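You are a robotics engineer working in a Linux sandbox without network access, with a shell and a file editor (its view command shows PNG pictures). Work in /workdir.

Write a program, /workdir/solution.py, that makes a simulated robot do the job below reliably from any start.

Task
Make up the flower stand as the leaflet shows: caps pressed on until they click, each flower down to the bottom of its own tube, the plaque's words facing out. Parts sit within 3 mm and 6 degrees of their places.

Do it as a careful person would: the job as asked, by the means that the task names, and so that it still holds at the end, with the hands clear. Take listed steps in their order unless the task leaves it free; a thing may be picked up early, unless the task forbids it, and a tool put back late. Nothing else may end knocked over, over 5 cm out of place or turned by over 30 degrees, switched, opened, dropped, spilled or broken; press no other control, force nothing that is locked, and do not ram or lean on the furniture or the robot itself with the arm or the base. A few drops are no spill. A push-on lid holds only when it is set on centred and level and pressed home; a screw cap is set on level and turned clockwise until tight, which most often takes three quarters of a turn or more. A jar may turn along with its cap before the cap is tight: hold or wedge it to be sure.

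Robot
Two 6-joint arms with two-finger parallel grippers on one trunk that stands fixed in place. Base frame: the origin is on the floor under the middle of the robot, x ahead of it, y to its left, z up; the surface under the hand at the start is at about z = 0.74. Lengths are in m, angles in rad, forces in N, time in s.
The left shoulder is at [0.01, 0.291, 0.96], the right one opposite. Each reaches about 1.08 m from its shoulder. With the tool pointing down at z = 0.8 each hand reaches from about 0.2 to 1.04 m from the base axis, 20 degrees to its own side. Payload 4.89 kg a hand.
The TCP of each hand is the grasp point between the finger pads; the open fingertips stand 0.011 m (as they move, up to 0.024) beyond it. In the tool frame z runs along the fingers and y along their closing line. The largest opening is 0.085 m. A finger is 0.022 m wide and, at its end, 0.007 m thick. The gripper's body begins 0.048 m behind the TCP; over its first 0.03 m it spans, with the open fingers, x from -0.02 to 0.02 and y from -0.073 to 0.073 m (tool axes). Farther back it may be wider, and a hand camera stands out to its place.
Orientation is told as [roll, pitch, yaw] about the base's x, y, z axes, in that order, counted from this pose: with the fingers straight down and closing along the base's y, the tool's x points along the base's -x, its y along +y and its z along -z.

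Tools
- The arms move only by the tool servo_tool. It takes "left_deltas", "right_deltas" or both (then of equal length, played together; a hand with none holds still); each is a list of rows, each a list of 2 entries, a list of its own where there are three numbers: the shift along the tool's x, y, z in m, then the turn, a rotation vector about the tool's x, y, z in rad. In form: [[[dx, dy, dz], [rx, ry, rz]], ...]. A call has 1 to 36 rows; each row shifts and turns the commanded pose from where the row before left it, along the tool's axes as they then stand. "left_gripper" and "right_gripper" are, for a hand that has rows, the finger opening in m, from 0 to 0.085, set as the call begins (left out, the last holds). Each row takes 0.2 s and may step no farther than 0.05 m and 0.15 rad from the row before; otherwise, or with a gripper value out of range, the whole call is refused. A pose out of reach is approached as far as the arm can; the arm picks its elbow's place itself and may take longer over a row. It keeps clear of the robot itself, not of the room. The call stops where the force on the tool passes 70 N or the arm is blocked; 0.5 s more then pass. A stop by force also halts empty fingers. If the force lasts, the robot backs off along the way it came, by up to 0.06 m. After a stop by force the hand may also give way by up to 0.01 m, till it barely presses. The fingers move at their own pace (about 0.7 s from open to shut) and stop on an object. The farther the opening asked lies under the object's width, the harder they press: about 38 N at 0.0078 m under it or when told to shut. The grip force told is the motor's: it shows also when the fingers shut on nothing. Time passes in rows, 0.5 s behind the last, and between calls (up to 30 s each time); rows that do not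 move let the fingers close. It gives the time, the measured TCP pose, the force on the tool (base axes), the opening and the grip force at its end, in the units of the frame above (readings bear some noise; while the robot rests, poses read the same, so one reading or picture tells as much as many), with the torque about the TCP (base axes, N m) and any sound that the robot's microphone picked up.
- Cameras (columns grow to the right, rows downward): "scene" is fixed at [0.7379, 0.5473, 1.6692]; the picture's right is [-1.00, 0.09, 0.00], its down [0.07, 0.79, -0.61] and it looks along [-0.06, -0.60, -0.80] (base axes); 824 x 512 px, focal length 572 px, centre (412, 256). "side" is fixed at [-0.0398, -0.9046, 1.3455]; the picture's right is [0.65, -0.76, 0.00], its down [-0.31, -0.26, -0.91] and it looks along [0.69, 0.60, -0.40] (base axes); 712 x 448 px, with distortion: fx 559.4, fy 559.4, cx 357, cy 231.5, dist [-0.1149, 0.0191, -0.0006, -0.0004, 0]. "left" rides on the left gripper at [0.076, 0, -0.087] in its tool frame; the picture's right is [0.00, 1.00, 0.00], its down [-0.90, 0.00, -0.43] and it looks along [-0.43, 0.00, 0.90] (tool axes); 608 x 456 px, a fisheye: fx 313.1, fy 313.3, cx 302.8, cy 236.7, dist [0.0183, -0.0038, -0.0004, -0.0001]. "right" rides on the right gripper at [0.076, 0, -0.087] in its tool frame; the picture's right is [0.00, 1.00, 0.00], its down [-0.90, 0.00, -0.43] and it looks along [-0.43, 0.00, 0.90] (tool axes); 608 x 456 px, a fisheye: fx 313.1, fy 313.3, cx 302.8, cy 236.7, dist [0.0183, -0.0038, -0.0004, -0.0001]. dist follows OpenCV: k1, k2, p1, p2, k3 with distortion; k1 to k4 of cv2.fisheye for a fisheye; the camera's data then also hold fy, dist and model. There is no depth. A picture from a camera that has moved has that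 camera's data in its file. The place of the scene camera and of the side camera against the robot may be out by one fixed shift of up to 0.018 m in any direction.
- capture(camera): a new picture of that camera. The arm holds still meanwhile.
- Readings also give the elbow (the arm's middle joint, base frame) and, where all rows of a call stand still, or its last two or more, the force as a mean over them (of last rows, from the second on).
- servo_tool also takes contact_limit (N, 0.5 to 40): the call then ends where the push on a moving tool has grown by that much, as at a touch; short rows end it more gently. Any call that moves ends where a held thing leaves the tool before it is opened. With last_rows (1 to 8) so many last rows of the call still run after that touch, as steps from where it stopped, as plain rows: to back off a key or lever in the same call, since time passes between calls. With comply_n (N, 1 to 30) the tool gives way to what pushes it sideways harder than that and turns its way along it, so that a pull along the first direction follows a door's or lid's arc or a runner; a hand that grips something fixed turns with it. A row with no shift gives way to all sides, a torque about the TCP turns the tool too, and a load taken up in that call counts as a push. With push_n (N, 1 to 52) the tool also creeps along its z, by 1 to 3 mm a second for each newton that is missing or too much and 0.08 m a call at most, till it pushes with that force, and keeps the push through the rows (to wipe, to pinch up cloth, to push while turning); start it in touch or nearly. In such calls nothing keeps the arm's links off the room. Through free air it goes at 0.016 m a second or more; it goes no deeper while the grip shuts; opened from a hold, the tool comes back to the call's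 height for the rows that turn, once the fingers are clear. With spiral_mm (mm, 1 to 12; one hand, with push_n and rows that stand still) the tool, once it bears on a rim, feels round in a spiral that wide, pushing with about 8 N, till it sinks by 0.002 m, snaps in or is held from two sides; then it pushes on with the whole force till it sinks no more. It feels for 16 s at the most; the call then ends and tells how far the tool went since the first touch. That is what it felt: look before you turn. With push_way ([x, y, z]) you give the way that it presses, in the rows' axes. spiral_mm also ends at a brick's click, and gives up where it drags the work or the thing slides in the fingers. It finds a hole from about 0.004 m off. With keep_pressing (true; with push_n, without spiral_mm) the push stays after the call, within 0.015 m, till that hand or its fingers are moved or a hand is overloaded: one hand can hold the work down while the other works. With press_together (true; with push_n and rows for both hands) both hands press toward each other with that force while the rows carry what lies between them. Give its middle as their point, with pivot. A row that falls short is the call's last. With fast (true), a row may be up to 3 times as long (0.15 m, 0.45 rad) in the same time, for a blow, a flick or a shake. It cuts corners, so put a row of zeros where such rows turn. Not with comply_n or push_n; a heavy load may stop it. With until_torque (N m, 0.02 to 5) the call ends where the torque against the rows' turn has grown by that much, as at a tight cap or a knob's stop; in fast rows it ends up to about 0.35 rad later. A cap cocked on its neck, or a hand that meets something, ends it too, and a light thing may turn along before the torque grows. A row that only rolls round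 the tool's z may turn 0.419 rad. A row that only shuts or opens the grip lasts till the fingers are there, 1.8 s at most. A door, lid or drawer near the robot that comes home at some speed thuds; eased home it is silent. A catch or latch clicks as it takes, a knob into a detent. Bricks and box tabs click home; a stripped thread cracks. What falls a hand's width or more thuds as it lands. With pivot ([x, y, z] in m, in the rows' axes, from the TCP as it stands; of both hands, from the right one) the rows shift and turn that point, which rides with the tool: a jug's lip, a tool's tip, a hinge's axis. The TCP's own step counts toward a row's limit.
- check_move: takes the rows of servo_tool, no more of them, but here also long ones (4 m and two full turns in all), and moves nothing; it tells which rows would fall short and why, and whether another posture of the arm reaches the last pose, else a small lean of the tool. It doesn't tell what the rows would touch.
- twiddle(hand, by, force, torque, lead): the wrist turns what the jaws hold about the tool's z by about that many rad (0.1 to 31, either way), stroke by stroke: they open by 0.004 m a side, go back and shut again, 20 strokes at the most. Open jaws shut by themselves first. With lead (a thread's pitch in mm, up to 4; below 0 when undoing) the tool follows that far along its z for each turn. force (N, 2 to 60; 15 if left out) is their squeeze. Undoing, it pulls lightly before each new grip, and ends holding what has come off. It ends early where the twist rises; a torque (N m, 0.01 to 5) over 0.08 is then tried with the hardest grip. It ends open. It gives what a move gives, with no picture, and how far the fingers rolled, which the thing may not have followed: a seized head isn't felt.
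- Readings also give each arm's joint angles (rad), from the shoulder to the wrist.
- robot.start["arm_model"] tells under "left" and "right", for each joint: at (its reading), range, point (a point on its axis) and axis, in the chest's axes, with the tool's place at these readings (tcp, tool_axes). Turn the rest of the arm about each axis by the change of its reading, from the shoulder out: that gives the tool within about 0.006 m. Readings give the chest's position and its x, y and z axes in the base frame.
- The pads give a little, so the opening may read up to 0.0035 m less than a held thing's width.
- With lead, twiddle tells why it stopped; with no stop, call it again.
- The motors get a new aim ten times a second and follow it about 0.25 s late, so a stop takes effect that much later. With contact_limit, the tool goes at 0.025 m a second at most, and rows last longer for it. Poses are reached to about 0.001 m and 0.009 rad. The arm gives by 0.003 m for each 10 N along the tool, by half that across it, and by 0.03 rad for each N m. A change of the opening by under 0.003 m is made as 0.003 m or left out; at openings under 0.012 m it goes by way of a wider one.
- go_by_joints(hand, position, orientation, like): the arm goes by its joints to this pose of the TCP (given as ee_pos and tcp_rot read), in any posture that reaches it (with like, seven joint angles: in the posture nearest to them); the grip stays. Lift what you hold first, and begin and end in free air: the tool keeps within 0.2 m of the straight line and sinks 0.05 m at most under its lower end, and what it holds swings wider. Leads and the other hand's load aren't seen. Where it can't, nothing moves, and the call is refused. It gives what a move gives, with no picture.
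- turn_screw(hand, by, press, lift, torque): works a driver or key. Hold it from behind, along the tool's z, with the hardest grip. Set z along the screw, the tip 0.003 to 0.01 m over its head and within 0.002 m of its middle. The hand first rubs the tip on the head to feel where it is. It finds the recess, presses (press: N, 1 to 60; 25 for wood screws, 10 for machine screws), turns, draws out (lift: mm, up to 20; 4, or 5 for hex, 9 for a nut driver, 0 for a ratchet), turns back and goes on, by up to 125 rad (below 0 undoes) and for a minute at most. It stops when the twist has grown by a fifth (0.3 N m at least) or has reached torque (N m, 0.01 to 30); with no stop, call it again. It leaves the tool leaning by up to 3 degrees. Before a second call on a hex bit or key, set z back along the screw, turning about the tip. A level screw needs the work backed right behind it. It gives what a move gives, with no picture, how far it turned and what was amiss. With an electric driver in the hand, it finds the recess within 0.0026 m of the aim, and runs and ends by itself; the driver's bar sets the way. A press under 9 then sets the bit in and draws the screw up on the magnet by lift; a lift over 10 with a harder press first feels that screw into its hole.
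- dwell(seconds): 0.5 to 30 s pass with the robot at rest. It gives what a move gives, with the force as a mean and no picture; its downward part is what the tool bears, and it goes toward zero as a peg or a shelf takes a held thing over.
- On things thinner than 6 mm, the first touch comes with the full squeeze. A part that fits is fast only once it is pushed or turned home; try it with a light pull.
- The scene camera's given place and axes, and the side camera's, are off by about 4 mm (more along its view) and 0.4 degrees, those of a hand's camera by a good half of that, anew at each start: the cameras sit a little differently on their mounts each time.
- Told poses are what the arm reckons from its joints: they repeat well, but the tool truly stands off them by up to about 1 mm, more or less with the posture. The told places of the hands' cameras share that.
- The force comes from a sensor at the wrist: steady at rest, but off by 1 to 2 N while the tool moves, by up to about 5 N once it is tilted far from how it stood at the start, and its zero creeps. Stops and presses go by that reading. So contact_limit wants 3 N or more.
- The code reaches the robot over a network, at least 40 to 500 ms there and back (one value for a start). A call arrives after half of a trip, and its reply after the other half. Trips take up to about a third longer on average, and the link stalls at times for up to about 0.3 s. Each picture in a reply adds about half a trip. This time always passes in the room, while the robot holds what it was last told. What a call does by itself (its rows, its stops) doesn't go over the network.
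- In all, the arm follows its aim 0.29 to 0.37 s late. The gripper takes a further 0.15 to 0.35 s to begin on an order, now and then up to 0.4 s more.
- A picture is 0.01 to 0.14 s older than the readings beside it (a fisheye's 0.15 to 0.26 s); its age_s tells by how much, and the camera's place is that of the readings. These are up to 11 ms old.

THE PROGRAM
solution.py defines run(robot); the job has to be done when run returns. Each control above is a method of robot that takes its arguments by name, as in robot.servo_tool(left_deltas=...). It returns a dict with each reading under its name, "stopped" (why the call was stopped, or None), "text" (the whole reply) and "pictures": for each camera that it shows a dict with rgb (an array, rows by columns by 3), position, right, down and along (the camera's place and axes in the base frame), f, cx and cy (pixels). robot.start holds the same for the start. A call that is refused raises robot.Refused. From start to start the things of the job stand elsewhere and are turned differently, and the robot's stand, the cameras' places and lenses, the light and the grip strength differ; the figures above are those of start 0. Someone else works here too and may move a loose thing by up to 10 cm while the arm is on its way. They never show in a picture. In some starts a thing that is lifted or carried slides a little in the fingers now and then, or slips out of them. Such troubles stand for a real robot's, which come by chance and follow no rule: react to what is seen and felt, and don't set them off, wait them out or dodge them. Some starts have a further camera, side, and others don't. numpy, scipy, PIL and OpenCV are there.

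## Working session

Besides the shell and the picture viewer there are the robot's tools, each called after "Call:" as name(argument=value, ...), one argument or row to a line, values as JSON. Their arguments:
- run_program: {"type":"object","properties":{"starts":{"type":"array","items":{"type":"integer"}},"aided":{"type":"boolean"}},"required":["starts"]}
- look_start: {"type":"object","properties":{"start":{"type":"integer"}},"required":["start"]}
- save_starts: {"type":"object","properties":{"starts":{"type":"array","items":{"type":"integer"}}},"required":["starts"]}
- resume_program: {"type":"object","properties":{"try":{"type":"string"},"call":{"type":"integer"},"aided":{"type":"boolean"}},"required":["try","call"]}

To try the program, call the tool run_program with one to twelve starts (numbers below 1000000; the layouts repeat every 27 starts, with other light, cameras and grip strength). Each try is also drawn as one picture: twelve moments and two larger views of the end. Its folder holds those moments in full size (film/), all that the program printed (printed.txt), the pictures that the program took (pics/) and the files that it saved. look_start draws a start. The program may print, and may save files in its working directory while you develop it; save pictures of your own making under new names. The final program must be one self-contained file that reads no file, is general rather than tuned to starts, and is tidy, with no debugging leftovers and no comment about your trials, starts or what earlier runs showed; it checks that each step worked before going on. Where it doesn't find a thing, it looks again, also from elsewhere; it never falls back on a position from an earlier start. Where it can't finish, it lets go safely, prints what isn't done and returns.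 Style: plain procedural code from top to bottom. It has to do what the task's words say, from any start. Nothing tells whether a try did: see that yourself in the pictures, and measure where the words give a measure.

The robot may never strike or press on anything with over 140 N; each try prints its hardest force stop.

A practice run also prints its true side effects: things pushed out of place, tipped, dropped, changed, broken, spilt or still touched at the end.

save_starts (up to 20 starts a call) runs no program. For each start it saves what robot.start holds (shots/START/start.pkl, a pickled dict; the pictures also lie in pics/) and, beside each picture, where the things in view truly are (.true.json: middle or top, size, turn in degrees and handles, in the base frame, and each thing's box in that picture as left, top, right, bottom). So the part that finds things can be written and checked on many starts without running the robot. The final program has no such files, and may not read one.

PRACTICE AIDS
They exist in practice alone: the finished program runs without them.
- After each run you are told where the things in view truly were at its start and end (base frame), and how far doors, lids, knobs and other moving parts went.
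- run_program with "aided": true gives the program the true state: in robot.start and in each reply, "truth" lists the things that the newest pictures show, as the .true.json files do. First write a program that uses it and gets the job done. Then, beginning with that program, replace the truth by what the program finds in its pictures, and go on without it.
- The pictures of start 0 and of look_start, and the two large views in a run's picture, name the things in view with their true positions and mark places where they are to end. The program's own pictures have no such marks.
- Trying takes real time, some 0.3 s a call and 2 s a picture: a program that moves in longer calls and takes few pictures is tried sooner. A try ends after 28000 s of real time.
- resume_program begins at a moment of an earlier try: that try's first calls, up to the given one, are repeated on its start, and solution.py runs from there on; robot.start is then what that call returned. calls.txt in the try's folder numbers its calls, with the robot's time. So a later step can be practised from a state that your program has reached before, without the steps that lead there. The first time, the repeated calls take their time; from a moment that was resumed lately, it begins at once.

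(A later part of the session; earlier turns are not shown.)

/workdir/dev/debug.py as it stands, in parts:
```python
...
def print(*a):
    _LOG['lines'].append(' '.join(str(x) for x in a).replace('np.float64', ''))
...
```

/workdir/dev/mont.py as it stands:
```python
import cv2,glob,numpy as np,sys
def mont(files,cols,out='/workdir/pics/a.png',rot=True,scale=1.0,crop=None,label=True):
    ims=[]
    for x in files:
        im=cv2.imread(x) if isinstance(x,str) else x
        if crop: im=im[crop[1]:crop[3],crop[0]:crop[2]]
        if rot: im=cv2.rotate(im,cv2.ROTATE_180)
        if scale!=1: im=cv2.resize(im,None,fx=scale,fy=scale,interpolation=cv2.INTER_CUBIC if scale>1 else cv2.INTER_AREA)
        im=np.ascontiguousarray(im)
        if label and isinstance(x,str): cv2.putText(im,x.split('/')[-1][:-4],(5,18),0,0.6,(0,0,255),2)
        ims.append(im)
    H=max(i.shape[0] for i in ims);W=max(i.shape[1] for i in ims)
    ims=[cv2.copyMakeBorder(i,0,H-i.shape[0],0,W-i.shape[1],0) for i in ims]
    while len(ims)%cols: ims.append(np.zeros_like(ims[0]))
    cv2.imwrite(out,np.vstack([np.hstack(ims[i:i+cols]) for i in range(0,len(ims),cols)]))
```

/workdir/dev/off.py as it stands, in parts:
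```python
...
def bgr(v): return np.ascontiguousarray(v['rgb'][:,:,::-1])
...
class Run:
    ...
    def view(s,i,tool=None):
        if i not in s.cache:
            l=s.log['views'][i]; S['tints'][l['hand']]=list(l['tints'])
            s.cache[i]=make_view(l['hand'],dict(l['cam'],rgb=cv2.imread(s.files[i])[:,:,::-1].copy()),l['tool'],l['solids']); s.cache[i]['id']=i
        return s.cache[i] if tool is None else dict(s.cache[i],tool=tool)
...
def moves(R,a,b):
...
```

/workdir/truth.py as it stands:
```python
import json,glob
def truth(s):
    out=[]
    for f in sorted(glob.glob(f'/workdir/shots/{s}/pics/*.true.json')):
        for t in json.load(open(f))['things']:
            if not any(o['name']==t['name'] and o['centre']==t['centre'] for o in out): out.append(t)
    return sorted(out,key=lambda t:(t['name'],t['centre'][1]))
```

Call:
run_program(
  starts=[65,68,92,95,33,32,44,52],
)

```text
start 65: the program ran to its end; ended at 1770 s after 1054 calls; force stops 0; side effects: none; picture: runs/046_start65/film.png
truly, at the start (base frame, m): slate stand base middle [0.743, 0.016, 0.752], turned -91.0 degrees; stand post middle [0.472, 0.104, 0.78], turned -51.0 degrees; stand post middle [0.869, 0.001, 0.78], turned 17.0 degrees; top rail middle [0.628, 0.017, 0.746], turned -90.0 degrees; water tube middle [0.909, 0.414, 0.805], turned -90.0 degrees; short rose middle [1.025, -0.363, 0.752], turned -146.0 degrees; water tube middle [0.909, 0.354, 0.805], turned -90.0 degrees; short daisy middle [0.946, -0.317, 0.836], turned -69.0 degrees; water tube middle [0.908, 0.294, 0.805], turned -90.0 degrees; short gerbera middle [0.73, -0.4, 0.755], turned -70.0 degrees; water tube middle [0.908, 0.234, 0.805], turned -90.0 degrees; short carnation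 middle [1.106, -0.082, 0.755], turned 139.0 degrees; gift plaque middle [0.764, -0.216, 0.772], turned -94.0 degrees; tube cap middle [0.69, 0.41, 0.747], turned -23.0 degrees; tube cap middle [0.733, 0.465, 0.747], turned 88.0 degrees; tube cap middle [0.746, 0.545, 0.747], turned -35.0 degrees
truly, at the end (base frame, m): slate stand base middle [0.743, 0.016, 0.752], turned -91.0 degrees; stand post middle [0.755, 0.152, 0.79], turned -92.0 degrees; stand post middle [0.748, -0.122, 0.79], turned 89.0 degrees; top rail middle [0.752, 0.015, 0.822], turned -91.0 degrees; water tube middle [0.753, 0.109, 0.805], turned -154.0 degrees; short rose middle [0.754, 0.11, 0.845], turned 135.0 degrees; water tube middle [0.752, 0.046, 0.805], turned -152.0 degrees; short daisy middle [0.75, 0.045, 0.851], turned 81.0 degrees; water tube middle [0.75, -0.015, 0.805], turned -157.0 degrees; short gerbera middle [0.75, -0.016, 0.832], turned -7.0 degrees; water tube middle [0.75, -0.078, 0.805], turned -122.0 degrees; short carnation middle [0.748, -0.078, 0.862], turned 74.0 degrees; gift plaque middle [0.714, 0.016, 0.774], turned -91.0 degrees; tube cap middle [0.752, 0.046, 0.861], turned -37.0 degrees; tube cap middle [0.753, 0.109, 0.861], turned 55.0 degrees; tube cap middle [0.75, -0.015, 0.861], turned -82.0 degrees
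placed 16 cpu 201 MB 436 | TROUBLE the rose is not where it was seen | TROUBLE stopped in row 1 (right hand): the held thing left the tool

start 68: the program ran to its end; ended at 2522 s after 1486 calls; force stops 0; side effects: none; picture: runs/046_start68/film.png
truly, at the start (base frame, m): slate stand base middle [0.7, -0.097, 0.752], turned -93.0 degrees; stand post middle [0.857, 0.392, 0.78], turned -86.0 degrees; stand post middle [0.829, -0.067, 0.78], turned -151.0 degrees; top rail middle [0.576, -0.012, 0.746], turned -92.0 degrees; water tube middle [0.826, 0.324, 0.805], turned -84.0 degrees; short rose middle [0.72, -0.453, 0.752], turned 36.0 degrees; water tube middle [0.832, 0.264, 0.805], turned -84.0 degrees; short daisy middle [0.688, -0.63, 0.754], turned 61.0 degrees; water tube middle [0.838, 0.205, 0.805], turned -84.0 degrees; short gerbera middle [0.574, -0.432, 0.755], turned -62.0 degrees; water tube middle [0.844, 0.145, 0.805], turned -84.0 degrees; short carnation middle [1.081, -0.227, 0.834], turned -53.0 degrees; gift plaque middle [0.564, -0.247, 0.772], turned -95.0 degrees; tube cap middle [0.916, 0.244, 0.747], turned -16.0 degrees; tube cap middle [0.62, 0.234, 0.747], turned 36.0 degrees; tube cap middle [0.466, 0.166, 0.747], turned -71.0 degrees
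truly, at the end (base frame, m): slate stand base middle [0.7, -0.097, 0.752], turned -93.0 degrees; stand post middle [0.701, -0.235, 0.79], turned -93.0 degrees; stand post middle [0.716, 0.039, 0.79], turned -93.0 degrees; top rail middle [0.709, -0.098, 0.822], turned -93.0 degrees; water tube middle [0.707, -0.129, 0.805], turned -111.0 degrees; short rose middle [0.714, -0.005, 0.845], turned 77.0 degrees; water tube middle [0.71, -0.067, 0.805], turned -86.0 degrees; short daisy middle [0.709, -0.067, 0.851], turned 108.0 degrees; water tube middle [0.703, -0.191, 0.805], turned -120.0 degrees; short gerbera middle [0.706, -0.13, 0.832], turned 2.0 degrees; water tube middle [0.714, -0.005, 0.805], turned -74.0 degrees; short carnation middle [1.072, -0.231, 0.834], turned -76.0 degrees; gift plaque middle [0.67, -0.096, 0.774], turned -93.0 degrees; tube cap middle [0.703, -0.191, 0.861], turned -49.0 degrees; tube cap middle [0.71, -0.067, 0.861], turned 3.0 degrees; tube cap middle [0.714, -0.005, 0.861], turned -91.0 degrees
placed 15 cpu 335 MB 443 | TROUBLE no way to take hold of the carnation | TROUBLE no way to take hold of the carnation | TROUBLE no way to take hold of the carnation | TROUBLE no way to take hold of the carnation | TROUBLE no way to take hold of the carnation | TROUBLE no way to take hold of the carnation | TROUBLE no way to take hold of the carnation | Not done: carnation

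start 92: the program ran to its end; ended at 2000 s after 1152 calls; force stops 0; side effects: none; picture: runs/046_start92/film.png
truly, at the start (base frame, m): slate stand base middle [0.743, 0.016, 0.752], turned -91.0 degrees; stand post middle [0.472, 0.104, 0.78], turned -51.0 degrees; stand post middle [0.869, 0.001, 0.78], turned 17.0 degrees; top rail middle [0.628, 0.017, 0.746], turned -90.0 degrees; water tube middle [0.909, 0.414, 0.805], turned -90.0 degrees; short rose middle [1.025, -0.363, 0.752], turned -146.0 degrees; water tube middle [0.909, 0.354, 0.805], turned -90.0 degrees; short daisy middle [0.946, -0.317, 0.836], turned -69.0 degrees; water tube middle [0.908, 0.294, 0.805], turned -90.0 degrees; short gerbera middle [0.73, -0.4, 0.755], turned -70.0 degrees; water tube middle [0.908, 0.234, 0.805], turned -90.0 degrees; short carnation middle [1.106, -0.082, 0.755], turned 139.0 degrees; gift plaque middle [0.764, -0.216, 0.772], turned -94.0 degrees; tube cap middle [0.69, 0.41, 0.747], turned -23.0 degrees; tube cap middle [0.733, 0.465, 0.747], turned 88.0 degrees; tube cap middle [0.746, 0.545, 0.747], turned -35.0 degrees
truly, at the end (base frame, m): slate stand base middle [0.743, 0.016, 0.752], turned -91.0 degrees; stand post middle [0.755, 0.152, 0.79], turned -91.0 degrees; stand post middle [0.748, -0.122, 0.79], turned 89.0 degrees; top rail middle [0.752, 0.015, 0.822], turned -92.0 degrees; water tube middle [0.754, 0.108, 0.805], turned -123.0 degrees; short rose middle [0.754, 0.109, 0.845], turned 134.0 degrees; water tube middle [0.752, 0.046, 0.806], turned -154.0 degrees; short daisy middle [0.75, 0.045, 0.851], turned 83.0 degrees; water tube middle [0.75, -0.016, 0.805], turned -152.0 degrees; short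 gerbera middle [0.749, -0.017, 0.832], turned -5.0 degrees; water tube middle [0.749, -0.078, 0.805], turned -121.0 degrees; short carnation middle [0.75, -0.079, 0.862], turned 137.0 degrees; gift plaque middle [0.714, 0.016, 0.774], turned -91.0 degrees; tube cap middle [0.752, 0.046, 0.861], turned -38.0 degrees; tube cap middle [0.754, 0.108, 0.861], turned 71.0 degrees; tube cap middle [0.75, -0.016, 0.861], turned -78.0 degrees
placed 16 cpu 216 MB 432 | TROUBLE no loose tube was found | TROUBLE the rose is not where it was seen | TROUBLE stopped in row 4 (right hand): the held thing left the tool

start 95: the program ran to its end; ended at 2444 s after 1404 calls; force stops 0; side effects: none; picture: runs/046_start95/film.png
truly, at the start (base frame, m): slate stand base middle [0.7, -0.098, 0.752], turned -93.0 degrees; stand post middle [0.857, 0.392, 0.78], turned -86.0 degrees; stand post middle [0.829, -0.067, 0.78], turned -151.0 degrees; top rail middle [0.576, -0.012, 0.746], turned -92.0 degrees; water tube middle [0.827, 0.324, 0.805], turned -84.0 degrees; short rose middle [0.72, -0.453, 0.752], turned 36.0 degrees; water tube middle [0.832, 0.264, 0.805], turned -84.0 degrees; short daisy middle [0.688, -0.631, 0.754], turned 61.0 degrees; water tube middle [0.838, 0.204, 0.805], turned -84.0 degrees; short gerbera middle [0.574, -0.432, 0.755], turned -62.0 degrees; water tube middle [0.844, 0.145, 0.805], turned -84.0 degrees; short carnation middle [1.08, -0.227, 0.834], turned -53.0 degrees; gift plaque middle [0.564, -0.248, 0.772], turned -95.0 degrees; tube cap middle [0.916, 0.244, 0.747], turned -16.0 degrees; tube cap middle [0.62, 0.233, 0.747], turned 36.0 degrees; tube cap middle [0.466, 0.166, 0.747], turned -71.0 degrees
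truly, at the end (base frame, m): slate stand base middle [0.7, -0.098, 0.752], turned -93.0 degrees; stand post middle [0.701, -0.235, 0.79], turned -93.0 degrees; stand post middle [0.715, 0.039, 0.79], turned -93.0 degrees; top rail middle [0.708, -0.098, 0.822], turned -93.0 degrees; water tube middle [0.702, -0.191, 0.805], turned -132.0 degrees; short rose middle [0.715, -0.005, 0.845], turned 89.0 degrees; water tube middle [0.706, -0.129, 0.805], turned -89.0 degrees; short daisy middle [0.709, -0.069, 0.851], turned 108.0 degrees; water tube middle [0.71, -0.067, 0.805], turned -87.0 degrees; short gerbera middle [0.705, -0.129, 0.832], turned -12.0 degrees; water tube middle [0.714, -0.006, 0.805], turned -73.0 degrees; short carnation middle [1.066, -0.211, 0.834], turned -49.0 degrees; gift plaque middle [0.67, -0.097, 0.774], turned -93.0 degrees; tube cap middle [0.702, -0.191, 0.861], turned -63.0 degrees; tube cap middle [0.71, -0.067, 0.861], turned 3.0 degrees; tube cap middle [0.714, -0.005, 0.861], turned -150.0 degrees
placed 15 cpu 319 MB 443 | TROUBLE stopped in row 2 (right hand): the held thing left the tool | TROUBLE stopped in row 5 (right hand): the held thing left the tool | TROUBLE no way to take hold of the carnation | TROUBLE no way to take hold of the carnation | TROUBLE no way to take hold of the carnation | TROUBLE no way to take hold of the carnation | TROUBLE no way to take hold of the carnation | TROUBLE no way to take hold of the carnation | TROUBLE no way to take hold of the carnation | Not done: carnation

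start 33: the program ran to its end; ended at 1442 s after 808 calls; force stops 0; side effects: none; picture: runs/046_start33/film.png
truly, at the start (base frame, m): slate stand base middle [0.666, -0.146, 0.752], turned -91.0 degrees; stand post middle [0.816, -0.026, 0.78], turned 127.0 degrees; stand post middle [0.758, 0.393, 0.78], turned 67.0 degrees; top rail middle [0.553, -0.115, 0.746], turned -89.0 degrees; water tube middle [0.769, 0.297, 0.805], turned -86.0 degrees; short rose middle [0.413, -0.32, 0.752], turned 131.0 degrees; water tube middle [0.772, 0.237, 0.805], turned -86.0 degrees; short daisy middle [0.797, -0.639, 0.754], turned -84.0 degrees; water tube middle [0.776, 0.177, 0.805], turned -86.0 degrees; short gerbera middle [0.635, -0.576, 0.755], turned 84.0 degrees; water tube middle [0.78, 0.117, 0.805], turned -86.0 degrees; short carnation middle [0.883, -0.537, 0.755], turned 14.0 degrees; gift plaque middle [0.691, -0.388, 0.772], turned -71.0 degrees; tube cap middle [0.572, 0.205, 0.747], turned -111.0 degrees; tube cap middle [0.755, -0.136, 0.747], turned 172.0 degrees; tube cap middle [0.632, 0.257, 0.747], turned -16.0 degrees
truly, at the end (base frame, m): slate stand base middle [0.666, -0.146, 0.752], turned -91.0 degrees; stand post middle [0.676, -0.009, 0.79], turned 89.0 degrees; stand post middle [0.673, -0.283, 0.79], turned -91.0 degrees; top rail middle [0.675, -0.146, 0.822], turned 89.0 degrees; water tube middle [0.673, -0.239, 0.805], turned 5.0 degrees; short rose middle [0.677, -0.053, 0.845], turned 77.0 degrees; water tube middle [0.673, -0.177, 0.805], turned -91.0 degrees; short daisy middle [0.673, -0.115, 0.851], turned 104.0 degrees; water tube middle [0.674, -0.115, 0.806], turned -94.0 degrees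; short gerbera middle [0.672, -0.177, 0.832], turned -36.0 degrees; water tube middle [0.676, -0.053, 0.805], turned -87.0 degrees; short carnation middle [0.672, -0.24, 0.862], turned 112.0 degrees; gift plaque middle [0.637, -0.146, 0.774], turned -91.0 degrees; tube cap middle [0.674, -0.115, 0.861], turned -138.0 degrees; tube cap middle [0.673, -0.177, 0.861], turned -1.0 degrees; tube cap middle [0.676, -0.053, 0.861], turned -45.0 degrees
placed 16 cpu 142 MB 375 | TROUBLE stopped in row 5 (right hand): the held thing left the tool

start 32: the program ran to its end; ended at 1401 s after 793 calls; force stops 0; side effects: none; picture: runs/046_start32/film.png
truly, at the start (base frame, m): slate stand base middle [0.774, -0.077, 0.752], turned -92.0 degrees; stand post middle [0.863, -0.002, 0.78], turned -143.0 degrees; stand post middle [0.717, 0.309, 0.78], turned 74.0 degrees; top rail middle [0.652, -0.007, 0.746], turned 89.0 degrees; water tube middle [0.882, 0.283, 0.805], turned -86.0 degrees; short rose middle [0.595, -0.237, 0.752], turned 102.0 degrees; water tube middle [0.886, 0.223, 0.805], turned -86.0 degrees; short daisy middle [0.936, -0.497, 0.754], turned 6.0 degrees; water tube middle [0.89, 0.163, 0.805], turned -86.0 degrees; short gerbera middle [0.848, -0.077, 0.754], turned 7.0 degrees; water tube middle [0.894, 0.103, 0.805], turned -86.0 degrees; short carnation middle [0.988, -0.108, 0.799], turned 173.0 degrees; gift plaque middle [0.728, -0.376, 0.772], turned -81.0 degrees; tube cap middle [0.72, 0.124, 0.747], turned -137.0 degrees; tube cap middle [0.573, 0.144, 0.747], turned 174.0 degrees; tube cap middle [0.792, 0.308, 0.747], turned 138.0 degrees
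truly, at the end (base frame, m): slate stand base middle [0.774, -0.077, 0.752], turned -92.0 degrees; stand post middle [0.777, -0.214, 0.79], turned -92.0 degrees; stand post middle [0.787, 0.06, 0.79], turned 88.0 degrees; top rail middle [0.782, -0.077, 0.822], turned 88.0 degrees; water tube middle [0.786, 0.016, 0.805], turned -74.0 degrees; short rose middle [0.786, 0.015, 0.845], turned 77.0 degrees; water tube middle [0.783, -0.047, 0.805], turned -72.0 degrees; short daisy middle [0.782, -0.047, 0.851], turned 98.0 degrees; water tube middle [0.78, -0.17, 0.805], turned -119.0 degrees; short gerbera middle [0.78, -0.106, 0.832], turned 43.0 degrees; water tube middle [0.781, -0.107, 0.805], turned -41.0 degrees; short carnation middle [0.782, -0.169, 0.862], turned -100.0 degrees; gift plaque middle [0.744, -0.076, 0.774], turned -92.0 degrees; tube cap middle [0.783, -0.047, 0.861], turned -122.0 degrees; tube cap middle [0.786, 0.016, 0.861], turned 163.0 degrees; tube cap middle [0.78, -0.17, 0.861], turned 151.0 degrees
placed 16 cpu 158 MB 385 |

start 44: the program ran to its end; ended at 1336 s after 763 calls; force stops 0; side effects: none; picture: runs/046_start44/film.png
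truly, at the start (base frame, m): slate stand base middle [0.67, -0.145, 0.752], turned -94.0 degrees; stand post middle [0.545, 0.393, 0.78], turned -61.0 degrees; stand post middle [0.774, 0.04, 0.78], turned 79.0 degrees; top rail middle [0.573, -0.113, 0.746], turned -89.0 degrees; water tube middle [0.805, 0.312, 0.805], turned -94.0 degrees; short rose middle [0.667, -0.576, 0.752], turned 31.0 degrees; water tube middle [0.8, 0.253, 0.805], turned -94.0 degrees; short daisy middle [0.822, -0.645, 0.754], turned 135.0 degrees; water tube middle [0.796, 0.193, 0.805], turned -94.0 degrees; short gerbera middle [0.835, -0.42, 0.818], turned -113.0 degrees; water tube middle [0.791, 0.133, 0.805], turned -94.0 degrees; short carnation middle [0.871, -0.393, 0.755], turned -8.0 degrees; gift plaque middle [0.551, -0.432, 0.772], turned -123.0 degrees; tube cap middle [0.799, -0.153, 0.747], turned -128.0 degrees; tube cap middle [0.768, -0.071, 0.747], turned -68.0 degrees; tube cap middle [0.704, 0.307, 0.747], turned -152.0 degrees
truly, at the end (base frame, m): slate stand base middle [0.67, -0.145, 0.752], turned -94.0 degrees; stand post middle [0.667, -0.282, 0.79], turned -95.0 degrees; stand post middle [0.689, -0.009, 0.79], turned 85.0 degrees; top rail middle [0.678, -0.146, 0.822], turned -95.0 degrees; water tube middle [0.674, -0.177, 0.805], turned -131.0 degrees; short rose middle [0.686, -0.054, 0.845], turned 73.0 degrees; water tube middle [0.68, -0.116, 0.805], turned -158.0 degrees; short daisy middle [0.679, -0.116, 0.851], turned 96.0 degrees; water tube middle [0.67, -0.239, 0.805], turned -173.0 degrees; short gerbera middle [0.673, -0.176, 0.832], turned 71.0 degrees; water tube middle [0.684, -0.054, 0.806], turned -68.0 degrees; short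 carnation middle [0.67, -0.242, 0.862], turned 153.0 degrees; gift plaque middle [0.64, -0.143, 0.774], turned -94.0 degrees; tube cap middle [0.674, -0.177, 0.861], turned -156.0 degrees; tube cap middle [0.67, -0.239, 0.861], turned 169.0 degrees; tube cap middle [0.68, -0.116, 0.861], turned -180.0 degrees
placed 16 cpu 146 MB 338 |

start 52: the program ran to its end; ended at 1562 s after 819 calls; force stops 0; side effects: none; picture: runs/046_start52/film.png
truly, at the start (base frame, m): slate stand base middle [0.712, 0.041, 0.752], turned -91.0 degrees; stand post middle [0.834, 0.071, 0.78], turned -41.0 degrees; stand post middle [0.831, 0.502, 0.78], turned -34.0 degrees; top rail middle [0.561, -0.005, 0.746], turned 88.0 degrees; water tube middle [0.855, 0.406, 0.805], turned -97.0 degrees; short rose middle [0.918, -0.281, 0.752], turned 135.0 degrees; water tube middle [0.848, 0.346, 0.805], turned -97.0 degrees; short daisy middle [0.568, -0.304, 0.754], turned -111.0 degrees; water tube middle [0.841, 0.287, 0.805], turned -97.0 degrees; short gerbera middle [0.756, -0.262, 0.755], turned 54.0 degrees; water tube middle [0.833, 0.227, 0.805], turned -97.0 degrees; short carnation middle [0.799, -0.083, 0.775], turned 55.0 degrees; gift plaque middle [0.693, -0.269, 0.772], turned -90.0 degrees; tube cap middle [0.666, 0.242, 0.747], turned -93.0 degrees; tube cap middle [0.595, 0.283, 0.747], turned 57.0 degrees; tube cap middle [0.723, 0.516, 0.747], turned -106.0 degrees
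truly, at the end (base frame, m): slate stand base middle [0.712, 0.041, 0.752], turned -91.0 degrees; stand post middle [0.716, -0.096, 0.79], turned -92.0 degrees; stand post middle [0.724, 0.178, 0.79], turned -92.0 degrees; top rail middle [0.72, 0.041, 0.822], turned 88.0 degrees; water tube middle [0.722, 0.134, 0.805], turned -145.0 degrees; short rose middle [0.723, 0.134, 0.845], turned 135.0 degrees; water tube middle [0.721, 0.072, 0.805], turned -152.0 degrees; short daisy middle [0.719, 0.07, 0.851], turned 81.0 degrees; water tube middle [0.72, 0.009, 0.805], turned -142.0 degrees; short gerbera middle [0.719, 0.011, 0.832], turned 26.0 degrees; water tube middle [0.717, -0.051, 0.805], turned -132.0 degrees; short carnation middle [0.717, -0.052, 0.862], turned 166.0 degrees; gift plaque middle [0.682, 0.042, 0.774], turned -91.0 degrees; tube cap middle [0.717, -0.051, 0.861], turned -117.0 degrees; tube cap middle [0.722, 0.134, 0.861], turned 56.0 degrees; tube cap middle [0.72, 0.009, 0.861], turned -164.0 degrees
placed 16 cpu 152 MB 335 |
```

```bash
cd /workdir && cp solution.py dev/solution_046.py; for s in 68 95; do echo == $s; grep -v "  base \[" runs/046_start$s/log.txt | sed 's/  */ /g' | cut -c1-120 | awk '/FILL 15/{f=1} f' | head -70; done
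```

```text
== 68
284 FILL 15 carnation call 811 t 1270
285 head -0.6 [ 71. 47. -23.] [1.5 1. ]
286 look carnation 0.94 [0.8 0.5]
287 head 0.8 [ 72. 58. -204.] [-3.7 2.3]
288 plan right 0.0 [ 1.019 -0.257 0.776] 58 0.059 [-0.3 -0.8 0.5]
289 there 59 0.92
290 stage 48.0 48.3 0.2
291 stage 44.5 44.5 0.0
292 stage 41.0 41.0 11.6
293 grip 41.0 11.6
294 drawn [-0.031 -0.096 0.01 ] 0.1
295 base found 0.95
296 missing ['carnation']
297 short 3.2 4 [-1.7, -1.1, 1.0]
298 base found 0.91
299 missing []
300 head 2.7 [ 76. 63. -202.] [-6. 4.]
301 short 3.0 6 [-0.7, -0.2, -0.5]
302 look carnation 0.89 [ 1.3 19.2]
303 head 3.1 [ 77. 64. -203.] [-5.6 3.3]
304 plan right 0.0 [ 1.012 -0.259 0.779] 64 0.059 [-0.2 -0.9 0.4]
305 there 69 0.93
306 stage 48.0 47.9 0.2
307 stage 44.5 45.2 0.4
308 stage 41.0 41.0 0.1
309 stage 37.5 37.2 0.0
310 stage 34.0 34.6 0.3
311 stage 30.5 30.4 0.1
312 stage 27.0 27.4 0.0
313 stage 23.5 23.2 0.2
314 grip 23.2 0.2
315 drawn [-0.008 -0.035 0.018] 0.2
316 base found 0.93
317 missing ['carnation']
318 short 3.6 5 [-1.6, -1.2, 1.0]
319 base found 0.92
320 missing []
321 head -3.7 [ 75. 61. 153.] [1.5 2.1]
322 TROUBLE no way to take hold of the carnation
323 short 3.3 6 [-1.0, -0.4, 0.1]
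324 base found 0.95
325 missing ['carnation']
326 base found 0.92
327 missing []
328 FILL 15 carnation call 1100 t 1808
329 head -3.7 [ 77. 63. 159.] [1.1 0.3]
330 TROUBLE no way to take hold of the carnation
331 base found 0.96
332 missing ['carnation']
333 short 3.5 9 [-1.1, -1.1, -0.1]
334 short 3.4 4 [-1.7, -1.0, 1.1]
335 base found 0.92
336 missing []
337 FILL 15 carnation call 1177 t 1948
338 head -4.8 [ 74. 61. 155.] [1.7 0.8]
339 TROUBLE no way to take hold of the carnation
340 base found 0.95
341 missing ['carnation']
342 short 3.3 6 [1.0, 0.2, -0.4]
343 base found 0.91
344 missing []
345 FILL 15 carnation call 1254 t 2087
346 head -5.0 [ 73. 61. 155.] [2.1 0. ]
347 TROUBLE no way to take hold of the carnation
348 short 3.2 4 [-0.8, 0.3, 0.5]
349 base found 0.95
350 missing ['carnation']
351 base found 0.92
352 missing []
353 FILL 15 carnation call 1330 t 2226
== 95
241 FILL 15 carnation call 742 t 1231
242 head 1.6 [ 74. 60. -201.] [-5. 3.2]
243 look carnation 0.94 [2.2 9.9]
244 head -1.6 [ 72. 45. -29.] [ 5.1 -0.7]
245 plan right 0.0 [ 1.019 -0.249 0.775] 45 0.059 [-0.2 -0.7 0.7]
246 there 0 0.0
247 stage 48.0 48.0 0.1
248 stage 44.5 45.1 0.4
249 stage 41.0 41.9 4.3
250 grip 41.9 4.3
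251 TROUBLE stopped in row 2 (right hand): the held thing left the tool
252 drawn [-0.001 -0.002 0. ] 6.6
253 base found 0.93
254 missing ['carnation']
255 short 3.0 6 [0.7, -0.9, 1.0]
256 base found 0.93
257 missing []
258 head 0.1 [ 76. 62. -196.] [-1.6 0.9]
259 look carnation 0.93 [ 2.7 10.3]
260 head 0.4 [ 77. 61. 161.] [1.2 0.3]
261 plan right 0.0 [ 1.011 -0.253 0.773] 61 0.059 [-0.2 -0.9 0.5]
262 there 53 0.91
263 stage 48.0 48.0 0.1
264 stage 44.5 44.8 0.9
265 stage 41.0 41.3 0.1
266 stage 37.5 37.1 2.5
267 grip 37.1 2.5
268 TROUBLE stopped in row 5 (right hand): the held thing left the tool
269 drawn [-0.007 -0.012 0. ] 0.1
270 base found 0.93
271 missing ['carnation']
272 short 3.8 8 [0.7, -0.3, 1.0]
273 base found 0.91
274 missing []
275 head -3.1 [ 78. 64. 167.] [-0.6 -0.1]
276 TROUBLE no way to take hold of the carnation
277 base found 0.93
278 missing ['carnation']
279 base found 0.89
280 missing []
281 FILL 15 carnation call 1022 t 1744
282 head -2.4 [ 78. 59. -200.] [-0.4 1.1]
283 TROUBLE no way to take hold of the carnation
284 base found 0.91
285 missing ['carnation']
286 short 3.6 5 [0.3, -0.5, 0.6]
287 short 4.5 9 [0.6, -0.2, 0.9]
288 base found 0.89
289 missing []
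290 FILL 15 carnation call 1100 t 1890
291 head -2.7 [ 79. 59. -197.] [-1.2 0.6]
292 TROUBLE no way to take hold of the carnation
293 base found 0.9
294 missing ['carnation']
295 short 3.2 7 [0.6, -0.7, 0.9]
296 short 3.7 7 [0.1, -1.0, 0.0]
297 short 3.8 5 [0.4, -0.2, 1.4]
298 base found 0.9
299 missing []
300 FILL 15 carnation call 1179 t 2038
301 head -2.6 [ 78. 61. 162.] [0.8 1.5]
302 TROUBLE no way to take hold of the carnation
303 base found 0.94
304 missing ['carnation']
305 base found 0.91
306 missing []
307 FILL 15 carnation call 1253 t 2168
308 head -2.5 [ 78. 58. -199.] [-1.8 0.2]
309 TROUBLE no way to take hold of the carnation
310 base found 0.93
```

```bash
cd /workdir && cat dev/off.py; ls runs/046_start68 runs/046_start68/film
```

```text
import sys,glob,pickle,time,json; sys.path.insert(0,'/workdir'); sys.path.insert(0,'/workdir/dev')
for _f in sorted(glob.glob('/workdir/src/*.py')): exec(compile(open(_f).read(),_f,'exec'),globals())
from truth import truth
from mont import mont
np.set_printoptions(suppress=True,precision=2,linewidth=200)
def told(c):
    return frame(c['position'],c['along'],c['down'])
def reset():
    S.clear(); S['mount']={h:np.eye(4) for h in HANDS}; S['tints']={h:[] for h in HANDS}
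def logviews(run):
    reset(); LOG,tr=pickle.load(open(run+'/log.pkl','rb'))
    f=[x for x in sorted(glob.glob(run+'/pics/*.png')) if '/000' not in x]; V=[]
    off={h:np.mean([l['tcp'][:3,3]-(told(l['cam'])@inv(MOUNT))[:3,3] for l in LOG if l['hand']==h],0) for h in HANDS}
    for l,x in zip(LOG,f):
        l['cam']['rgb']=cv2.imread(x)[:,:,::-1].copy(); T=shift(*off[l['hand']])@told(l['cam'])@inv(MOUNT)
        v=make_view(l['hand'],l['cam'],T,[(T,hand_boxes(0.085)[:-1])]); v['tag']=l['tag']; V.append(v)
    return V
def fileview(x,w=0.085):
    c=json.load(open(x[:-4]+'.json')); c['rgb']=cv2.imread(x)[:,:,::-1].copy(); T=told(c)@inv(MOUNT)
    return make_view('left' if 'left' in x else 'right',c,T,[(T,hand_boxes(w)[:-1])])
PAL={'grey':(170,150,150),'table':(200,200,200),'paper':(255,255,255),'slate':(200,120,60),'warm':(60,180,230),'walnut':(20,50,110),'glass':(200,255,150),'rubber':(0,160,0),'stem':(0,255,0),'rose':(0,100,255),'daisy':(255,0,200),'gerbera':(120,0,255),'carnation':(0,220,180)}
def labels(v):
    im=np.zeros_like(v['rgb']); im[colour_mask(v,'usable')>0]=(90,90,90)
    for n,c in PAL.items(): im[colour_mask(v,n)>0]=c
    return im
def bgr(v): return np.ascontiguousarray(v['rgb'][:,:,::-1])
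def overlay(v,items,zoom=3,size=160,centre=None,solids=()):
    im=cv2.resize((255*(bgr(v)/255.)**0.75).astype(np.uint8),None,fx=zoom,fy=zoom,interpolation=cv2.INTER_CUBIC)
    for kind,T in items:
        r=find_edges(v,SHAPES[kind],T,1.5,False,solids)
        if not len(r): continue
        for p,ok in zip(project(v,r[:,:3]),np.abs(r[:,6])<r[:,7]): cv2.circle(im,tuple(((p+.5)*zoom-.5).round().astype(int).tolist()),1,(0,255,255) if ok else (0,0,255),-1)
    if size is None: return im
    c=project(v,np.array(items[0][1][:3,3] if centre is None else centre,float))*zoom
    return cv2.getRectSubPix(im,(int(size*zoom),int(size*zoom)),tuple(map(float,c)))
class Run:
    def __init__(s,run):
        s.run=glob.glob('/workdir/runs/'+run+'*')[0]; s.log=pickle.load(open(s.run+'/log.pkl','rb')); s.cache={}
        s.files=sorted([x for x in glob.glob(s.run+'/pics/*.png') if not x.split('/')[-1].startswith('000_')],key=lambda x:int(x.split('/')[-1].split('_')[0])); reset(); S['mount']=s.log['state']['mount']
    def view(s,i,tool=None):
        if i not in s.cache:
            l=s.log['views'][i]; S['tints'][l['hand']]=list(l['tints'])
            s.cache[i]=make_view(l['hand'],dict(l['cam'],rgb=cv2.imread(s.files[i])[:,:,::-1].copy()),l['tool'],l['solids']); s.cache[i]['id']=i
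        return s.cache[i] if tool is None else dict(s.cache[i],tool=tool)
    def fits(s,line,kind=None): return [f for f in s.log['fits'] if f['line']==line and kind in(None,f['kind'])]
    def views(s,f): S['mount']=dict(f['mount']); return [s.view(*a) for a in f['views']]
    def show(s,f,zoom=2,size=240,key='T',centre=None):
        return [overlay(v,[(f['kind'],f[key])],zoom,size,centre,f['solids']) for v in s.views(f)]
    def state(s,call=None):
        d=s.log['state'] if call is None else s.log['snaps'][call]; S.update(d); S['tried']=[]; S['blind']=[]; n=np.prod(CELLS); S['empty']=np.unpackbits(d['empty'])[:n].reshape(CELLS)>0; S['seen']=np.unpackbits(d['seen'])[:n].reshape(CELLS)*2; gather_obstacles()
def moves(R,a,b):
    for m in R.log['moves']:
        if a<=m['line']<=b:
            S['reading']=m['r']
            for h in HANDS:
                if m['rows'][h]:
                    M=measured(h); D=inv(m['aim'][h])@M
                    print(m['call'],'L%d'%m['line'],h[0],m['rows'][h],M[:3,3].round(4)*1e3,'miss',((M-m['aim'][h])[:3,3]*1e3).round(1),(rotvec(D)*1e3).round(),'F',reading(h,'force'),'w%.1f'%(opening(h)*1e3),m['opts'] or '',(m['r']['stopped'] or '')[:150])
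runs/046_start68:
calls.txt
film
film.png
log.pkl
log.txt
pics
printed.txt
solution.py

runs/046_start68/film:
00_0s.png
01_71s.png
02_140s.png
03_232s.png
04_370s.png
05_579s.png
06_892s.png
07_1157s.png
08_1434s.png
09_1680s.png
10_2077s.png
11_2522s.png
```

```bash
cd /workdir && cat > /tmp/a.py <<'E'
exec(open('/workdir/dev/off.py').read())
R=Run('046_start68')
moves(R,288,294)
print()
moves(R,304,315)
ids=[i for i,l in enumerate(R.log['views']) if 285<=l['line']<=290 or 301<=l['line']<=306]
print(ids,[R.log['views'][i]['line'] for i in ids])
ims=[bgr(R.view(i)) for i in ids]
mont(ims)
R=Run('046_start95')
print()
moves(R,245,252);print();moves(R,261,269)
E
python /tmp/a.py; cat dev/mont.py
```

```text
822 L289 r 1 [1005.6 -301.6  822.4] miss [0.5 0.2 0.5] [ 3.  3. -4.] F [1.3, 0.7, 2.4] w0.0 {'right_gripper': 0.0} 
823 L289 r 1 [1005.6 -301.6  822.4] miss [0.5 0.2 0.5] [ 3.  3. -4.] F [1.0, 1.0, 2.0] w59.3 {'right_gripper': 0.059} 
825 L289 r 32 [1008.6 -289.   797.2] miss [ 0.6  0.3 -0.1] [ 1.  3. -4.] F [1.4, 1.3, 2.4] w59.3  
826 L289 r 2 [1008.5 -289.4  797.4] miss [ 0.5 -0.1  0.1] [-0.  3. -4.] F [1.3, 1.2, 2.2] w59.3  
827 L289 r 9 [1019.2 -257.3  776.3] miss [ 0.7 -0.2  0.4] [ 1.  2. -5.] F [2.1, 1.7, 2.3] w59.3 {'contact_limit': 5} 
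829 L290 r 1 [1019.1 -257.5  776.2] miss [ 0.6 -0.4  0.3] [ 1.  2. -5.] F [1.8, 1.3, 1.8] w48.3 {'right_gripper': 0.047999999999999994} 
830 L291 r 1 [1019.2 -257.6  776.2] miss [ 0.7 -0.5  0.3] [ 1.  2. -5.] F [1.3, 0.7, 2.2] w44.5 {'right_gripper': 0.04449999999999999} 
831 L292 r 1 [1018.4 -257.9  776.2] miss [-0.1 -0.8  0.3] [-3.  3. -4.] F [1.1, 0.1, 4.3] w41.0 {'right_gripper': 0.04099999999999999} 
832 L294 r 22 [ 987.7 -353.3  785.9] miss [ 0.1 -1.1  0. ] [-3.  3. -4.] F [1.5, 1.6, 2.2] w40.7 {'contact_limit': 8} 

926 L305 r 1 [ 933.1 -314.8  875.2] miss [-0.1 -0.3  0.6] [-2. -1. -2.] F [1.2, 1.4, 3.0] w0.0 {'right_gripper': 0.0} 
927 L305 r 1 [ 933.1 -314.8  875.2] miss [-0.1 -0.3  0.6] [-2. -1. -2.] F [1.1, 1.7, 2.9] w59.3 {'right_gripper': 0.059} 
929 L305 r 11 [1004.7 -294.6  797.5] miss [ 0.8 -0.8  0.9] [-1.  0. -2.] F [1.4, 1.5, 2.4] w59.3  
930 L305 r 2 [1004.8 -294.8  797.4] miss [ 0.9 -1.   0.8] [-1.  0. -2.] F [1.3, 1.5, 2.1] w59.3  
931 L305 r 3 [1003.1 -293.4  796.7] miss [-0.8  0.4  0.1] [-4.  2. -0.] F [1.6, 1.6, 2.4] w59.3  
932 L305 r 3 [1004.  -294.2  796.7] miss [ 0.1 -0.4  0.1] [ 3.  5. -4.] F [1.4, 2.0, 2.6] w59.3  
933 L305 r 9 [1013.2 -259.   778. ] miss [ 0.9 -0.4 -0.7] [ 3.  4. -3.] F [1.4, 1.4, 3.2] w59.3 {'contact_limit': 5} 
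935 L306 r 1 [1012.9 -258.8  778.9] miss [ 0.6 -0.2  0.2] [ 6. -5. -3.] F [1.5, 1.8, 2.6] w47.9 {'right_gripper': 0.047999999999999994} 
936 L307 r 1 [1013.  -258.8  779. ] miss [ 0.7 -0.2  0.3] [ 6. -5. -3.] F [1.7, 1.8, 2.3] w45.2 {'right_gripper': 0.04449999999999999} 
937 L308 r 1 [1012.4 -258.9  778.5] miss [ 0.1 -0.3 -0.2] [ 6. -5. -3.] F [1.5, 1.3, 1.8] w41.0 {'right_gripper': 0.04099999999999999} 
938 L309 r 1 [1012.4 -258.9  778.5] miss [ 0.1 -0.3 -0.2] [ 6. -5. -3.] F [1.0, 1.6, 2.3] w37.2 {'right_gripper': 0.037499999999999985} 
939 L310 r 1 [1012.3 -259.1  778.8] miss [-0.  -0.5  0.1] [ 4. -3. -2.] F [0.9, 1.2, 3.3] w34.6 {'right_gripper': 0.03399999999999998} 
940 L311 r 1 [1012.3 -259.1  778.7] miss [-0.  -0.5  0. ] [ 4. -3. -2.] F [1.5, 1.6, 2.5] w30.4 {'right_gripper': 0.03049999999999998} 
941 L312 r 1 [1012.3 -259.2  778.8] miss [-0.  -0.6  0.1] [ 4. -3. -2.] F [1.7, 1.6, 3.0] w27.4 {'right_gripper': 0.026999999999999975} 
942 L313 r 1 [1012.7 -258.4  778.2] miss [ 0.4  0.2 -0.5] [ 4. -3. -2.] F [1.1, 2.2, 2.8] w23.2 {'right_gripper': 0.023499999999999972} 
943 L315 r 1 [1012.7 -258.4  778.2] miss [ 0.4  0.2 -0.5] [ 4. -3. -2.] F [1.3, 1.9, 2.9] w59.3 {'right_gripper': 0.059} 
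944 L315 r 2 [1004.7 -293.8  796.9] miss [0.8 0.  0.3] [ 4. -3. -2.] F [1.8, 1.6, 2.0] w59.3  
[209, 210, 211, 240, 241, 242, 243] [286, 286, 289, 302, 302, 302, 305]
import cv2,glob,numpy as np,sys
def mont(files,cols,out='/workdir/pics/a.png',rot=True,scale=1.0,crop=None,label=True):
    ims=[]
    for x in files:
        im=cv2.imread(x) if isinstance(x,str) else x
        if crop: im=im[crop[1]:crop[3],crop[0]:crop[2]]
        if rot: im=cv2.rotate(im,cv2.ROTATE_180)
        if scale!=1: im=cv2.resize(im,None,fx=scale,fy=scale,interpolation=cv2.INTER_CUBIC if scale>1 else cv2.INTER_AREA)
        im=np.ascontiguousarray(im)
        if label and isinstance(x,str): cv2.putText(im,x.split('/')[-1][:-4],(5,18),0,0.6,(0,0,255),2)
        ims.append(im)
    H=max(i.shape[0] for i in ims);W=max(i.shape[1] for i in ims)
    ims=[cv2.copyMakeBorder(i,0,H-i.shape[0],0,W-i.shape[1],0) for i in ims]
    while len(ims)%cols: ims.append(np.zeros_like(ims[0]))
    cv2.imwrite(out,np.vstack([np.hstack(ims[i:i+cols]) for i in range(0,len(ims),cols)]))Traceback (most recent call last):
  File "/tmp/a.py", line 9, in <module>
    mont(ims)
    ~~~~^^^^^
TypeError: mont() missing 1 required positional argument: 'cols'
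```

```bash
cd /workdir && cat > /tmp/a.py <<'E'
exec(open('/workdir/dev/off.py').read())
R=Run('046_start68')
ims=[bgr(R.view(i)) for i in [209,210,211,240,242,243]]
mont(ims,3)
R=Run('046_start95')
moves(R,245,252);print();moves(R,261,269)
E
python /tmp/a.py | cut -c1-200
```

```text
755 L246 r 1 [ 936.  -313.1  873.9] miss [-0.8  0.8 -0.8] [-3.  2. -2.] F [-0.4, 0.4, -1.2] w0.0 {'right_gripper': 0.0} 
756 L246 r 1 [ 936.  -313.1  873.9] miss [-0.8  0.8 -0.8] [-3.  2. -2.] F [0.0, 0.5, -1.3] w59.2 {'right_gripper': 0.059} 
758 L246 r 30 [1009.9 -275.7  802.3] miss [-0.8  0.3 -0.9] [-1.  3.  6.] F [0.1, -0.4, -0.6] w59.2  
759 L246 r 2 [1010.  -275.8  802.4] miss [-0.7  0.2 -0.8] [1. 3. 6.] F [0.4, -0.6, -0.3] w59.2  
760 L246 r 8 [1019.1 -249.8  775.1] miss [-0.2 -0.4 -0.2] [-2.  1.  7.] F [0.5, -1.4, 0.5] w59.2 {'contact_limit': 5} 
762 L247 r 1 [1019.  -249.8  775. ] miss [-0.3 -0.4 -0.3] [-2.  1.  7.] F [0.4, -0.3, -0.5] w48.0 {'right_gripper': 0.047999999999999994} 
763 L248 r 1 [1019.  -249.8  775. ] miss [-0.3 -0.4 -0.3] [-2.  1.  7.] F [0.6, -0.3, -0.5] w45.1 {'right_gripper': 0.04449999999999999} 
764 L249 r 1 [1018.8 -249.9  775.2] miss [-0.5 -0.5 -0.1] [ 1. -2.  6.] F [-0.2, -0.6, 1.4] w41.9 {'right_gripper': 0.04099999999999999} 
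765 L251 r 22 [1018.2 -251.3  775. ] miss [ 29.8  93.2 -10.3] [ 1. -2.  6.] F [0.4, 0.5, -0.3] w43.5 {'contact_limit': 8} stopped in row 2 (right hand): the held thing left the tool; the commanded pos

856 L262 r 1 [ 931.2 -311.3  868.3] miss [ 0.4  0.8 -0.4] [-0. -3. -1.] F [-0.3, 0.9, -1.4] w0.0 {'right_gripper': 0.0} 
857 L262 r 1 [ 931.2 -311.3  868.3] miss [ 0.4  0.8 -0.4] [-0. -3. -1.] F [-0.3, 0.7, -1.5] w58.9 {'right_gripper': 0.059} 
859 L262 r 16 [1003.  -286.4  791.3] miss [ 0.1  0.6 -1. ] [-2.  1. -1.] F [-0.5, 0.2, -0.7] w58.9  
860 L262 r 2 [1003.  -286.4  791.6] miss [ 0.1  0.6 -0.7] [-2.  1. -1.] F [-0.3, 0.4, -0.8] w58.9  
861 L262 r 8 [1011.  -252.5  772.9] miss [ 0.2  1.1 -0.5] [-2.  1. -1.] F [-0.2, -0.3, -1.1] w58.9 {'contact_limit': 5} 
863 L263 r 1 [1010.9 -252.5  772.7] miss [ 0.1  1.1 -0.7] [-4.  1. -1.] F [-0.4, 0.3, -1.1] w48.0 {'right_gripper': 0.047999999999999994} 
864 L264 r 1 [1011.  -252.6  772.8] miss [ 0.2  1.  -0.6] [-4.  1. -1.] F [0.1, 0.0, -0.7] w44.8 {'right_gripper': 0.04449999999999999} 
865 L265 r 1 [1011.  -252.6  772.9] miss [ 0.2  1.  -0.5] [-4.  1. -1.] F [-0.1, 0.4, -1.2] w41.3 {'right_gripper': 0.04099999999999999} 
866 L266 r 1 [1010.9 -252.7  773.3] miss [ 0.1  0.9 -0.1] [-4.  2. -2.] F [-0.6, 0.1, -0.2] w37.1 {'right_gripper': 0.037499999999999985} 
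867 L268 r 22 [1003.8 -265.   773.2] miss [ 39.2  77.3 -10.2] [-4.  2. -2.] F [-0.4, 0.5, -1.7] w36.5 {'contact_limit': 8} stopped in row 5 (right hand): the held thing left the tool; the commanded po
```

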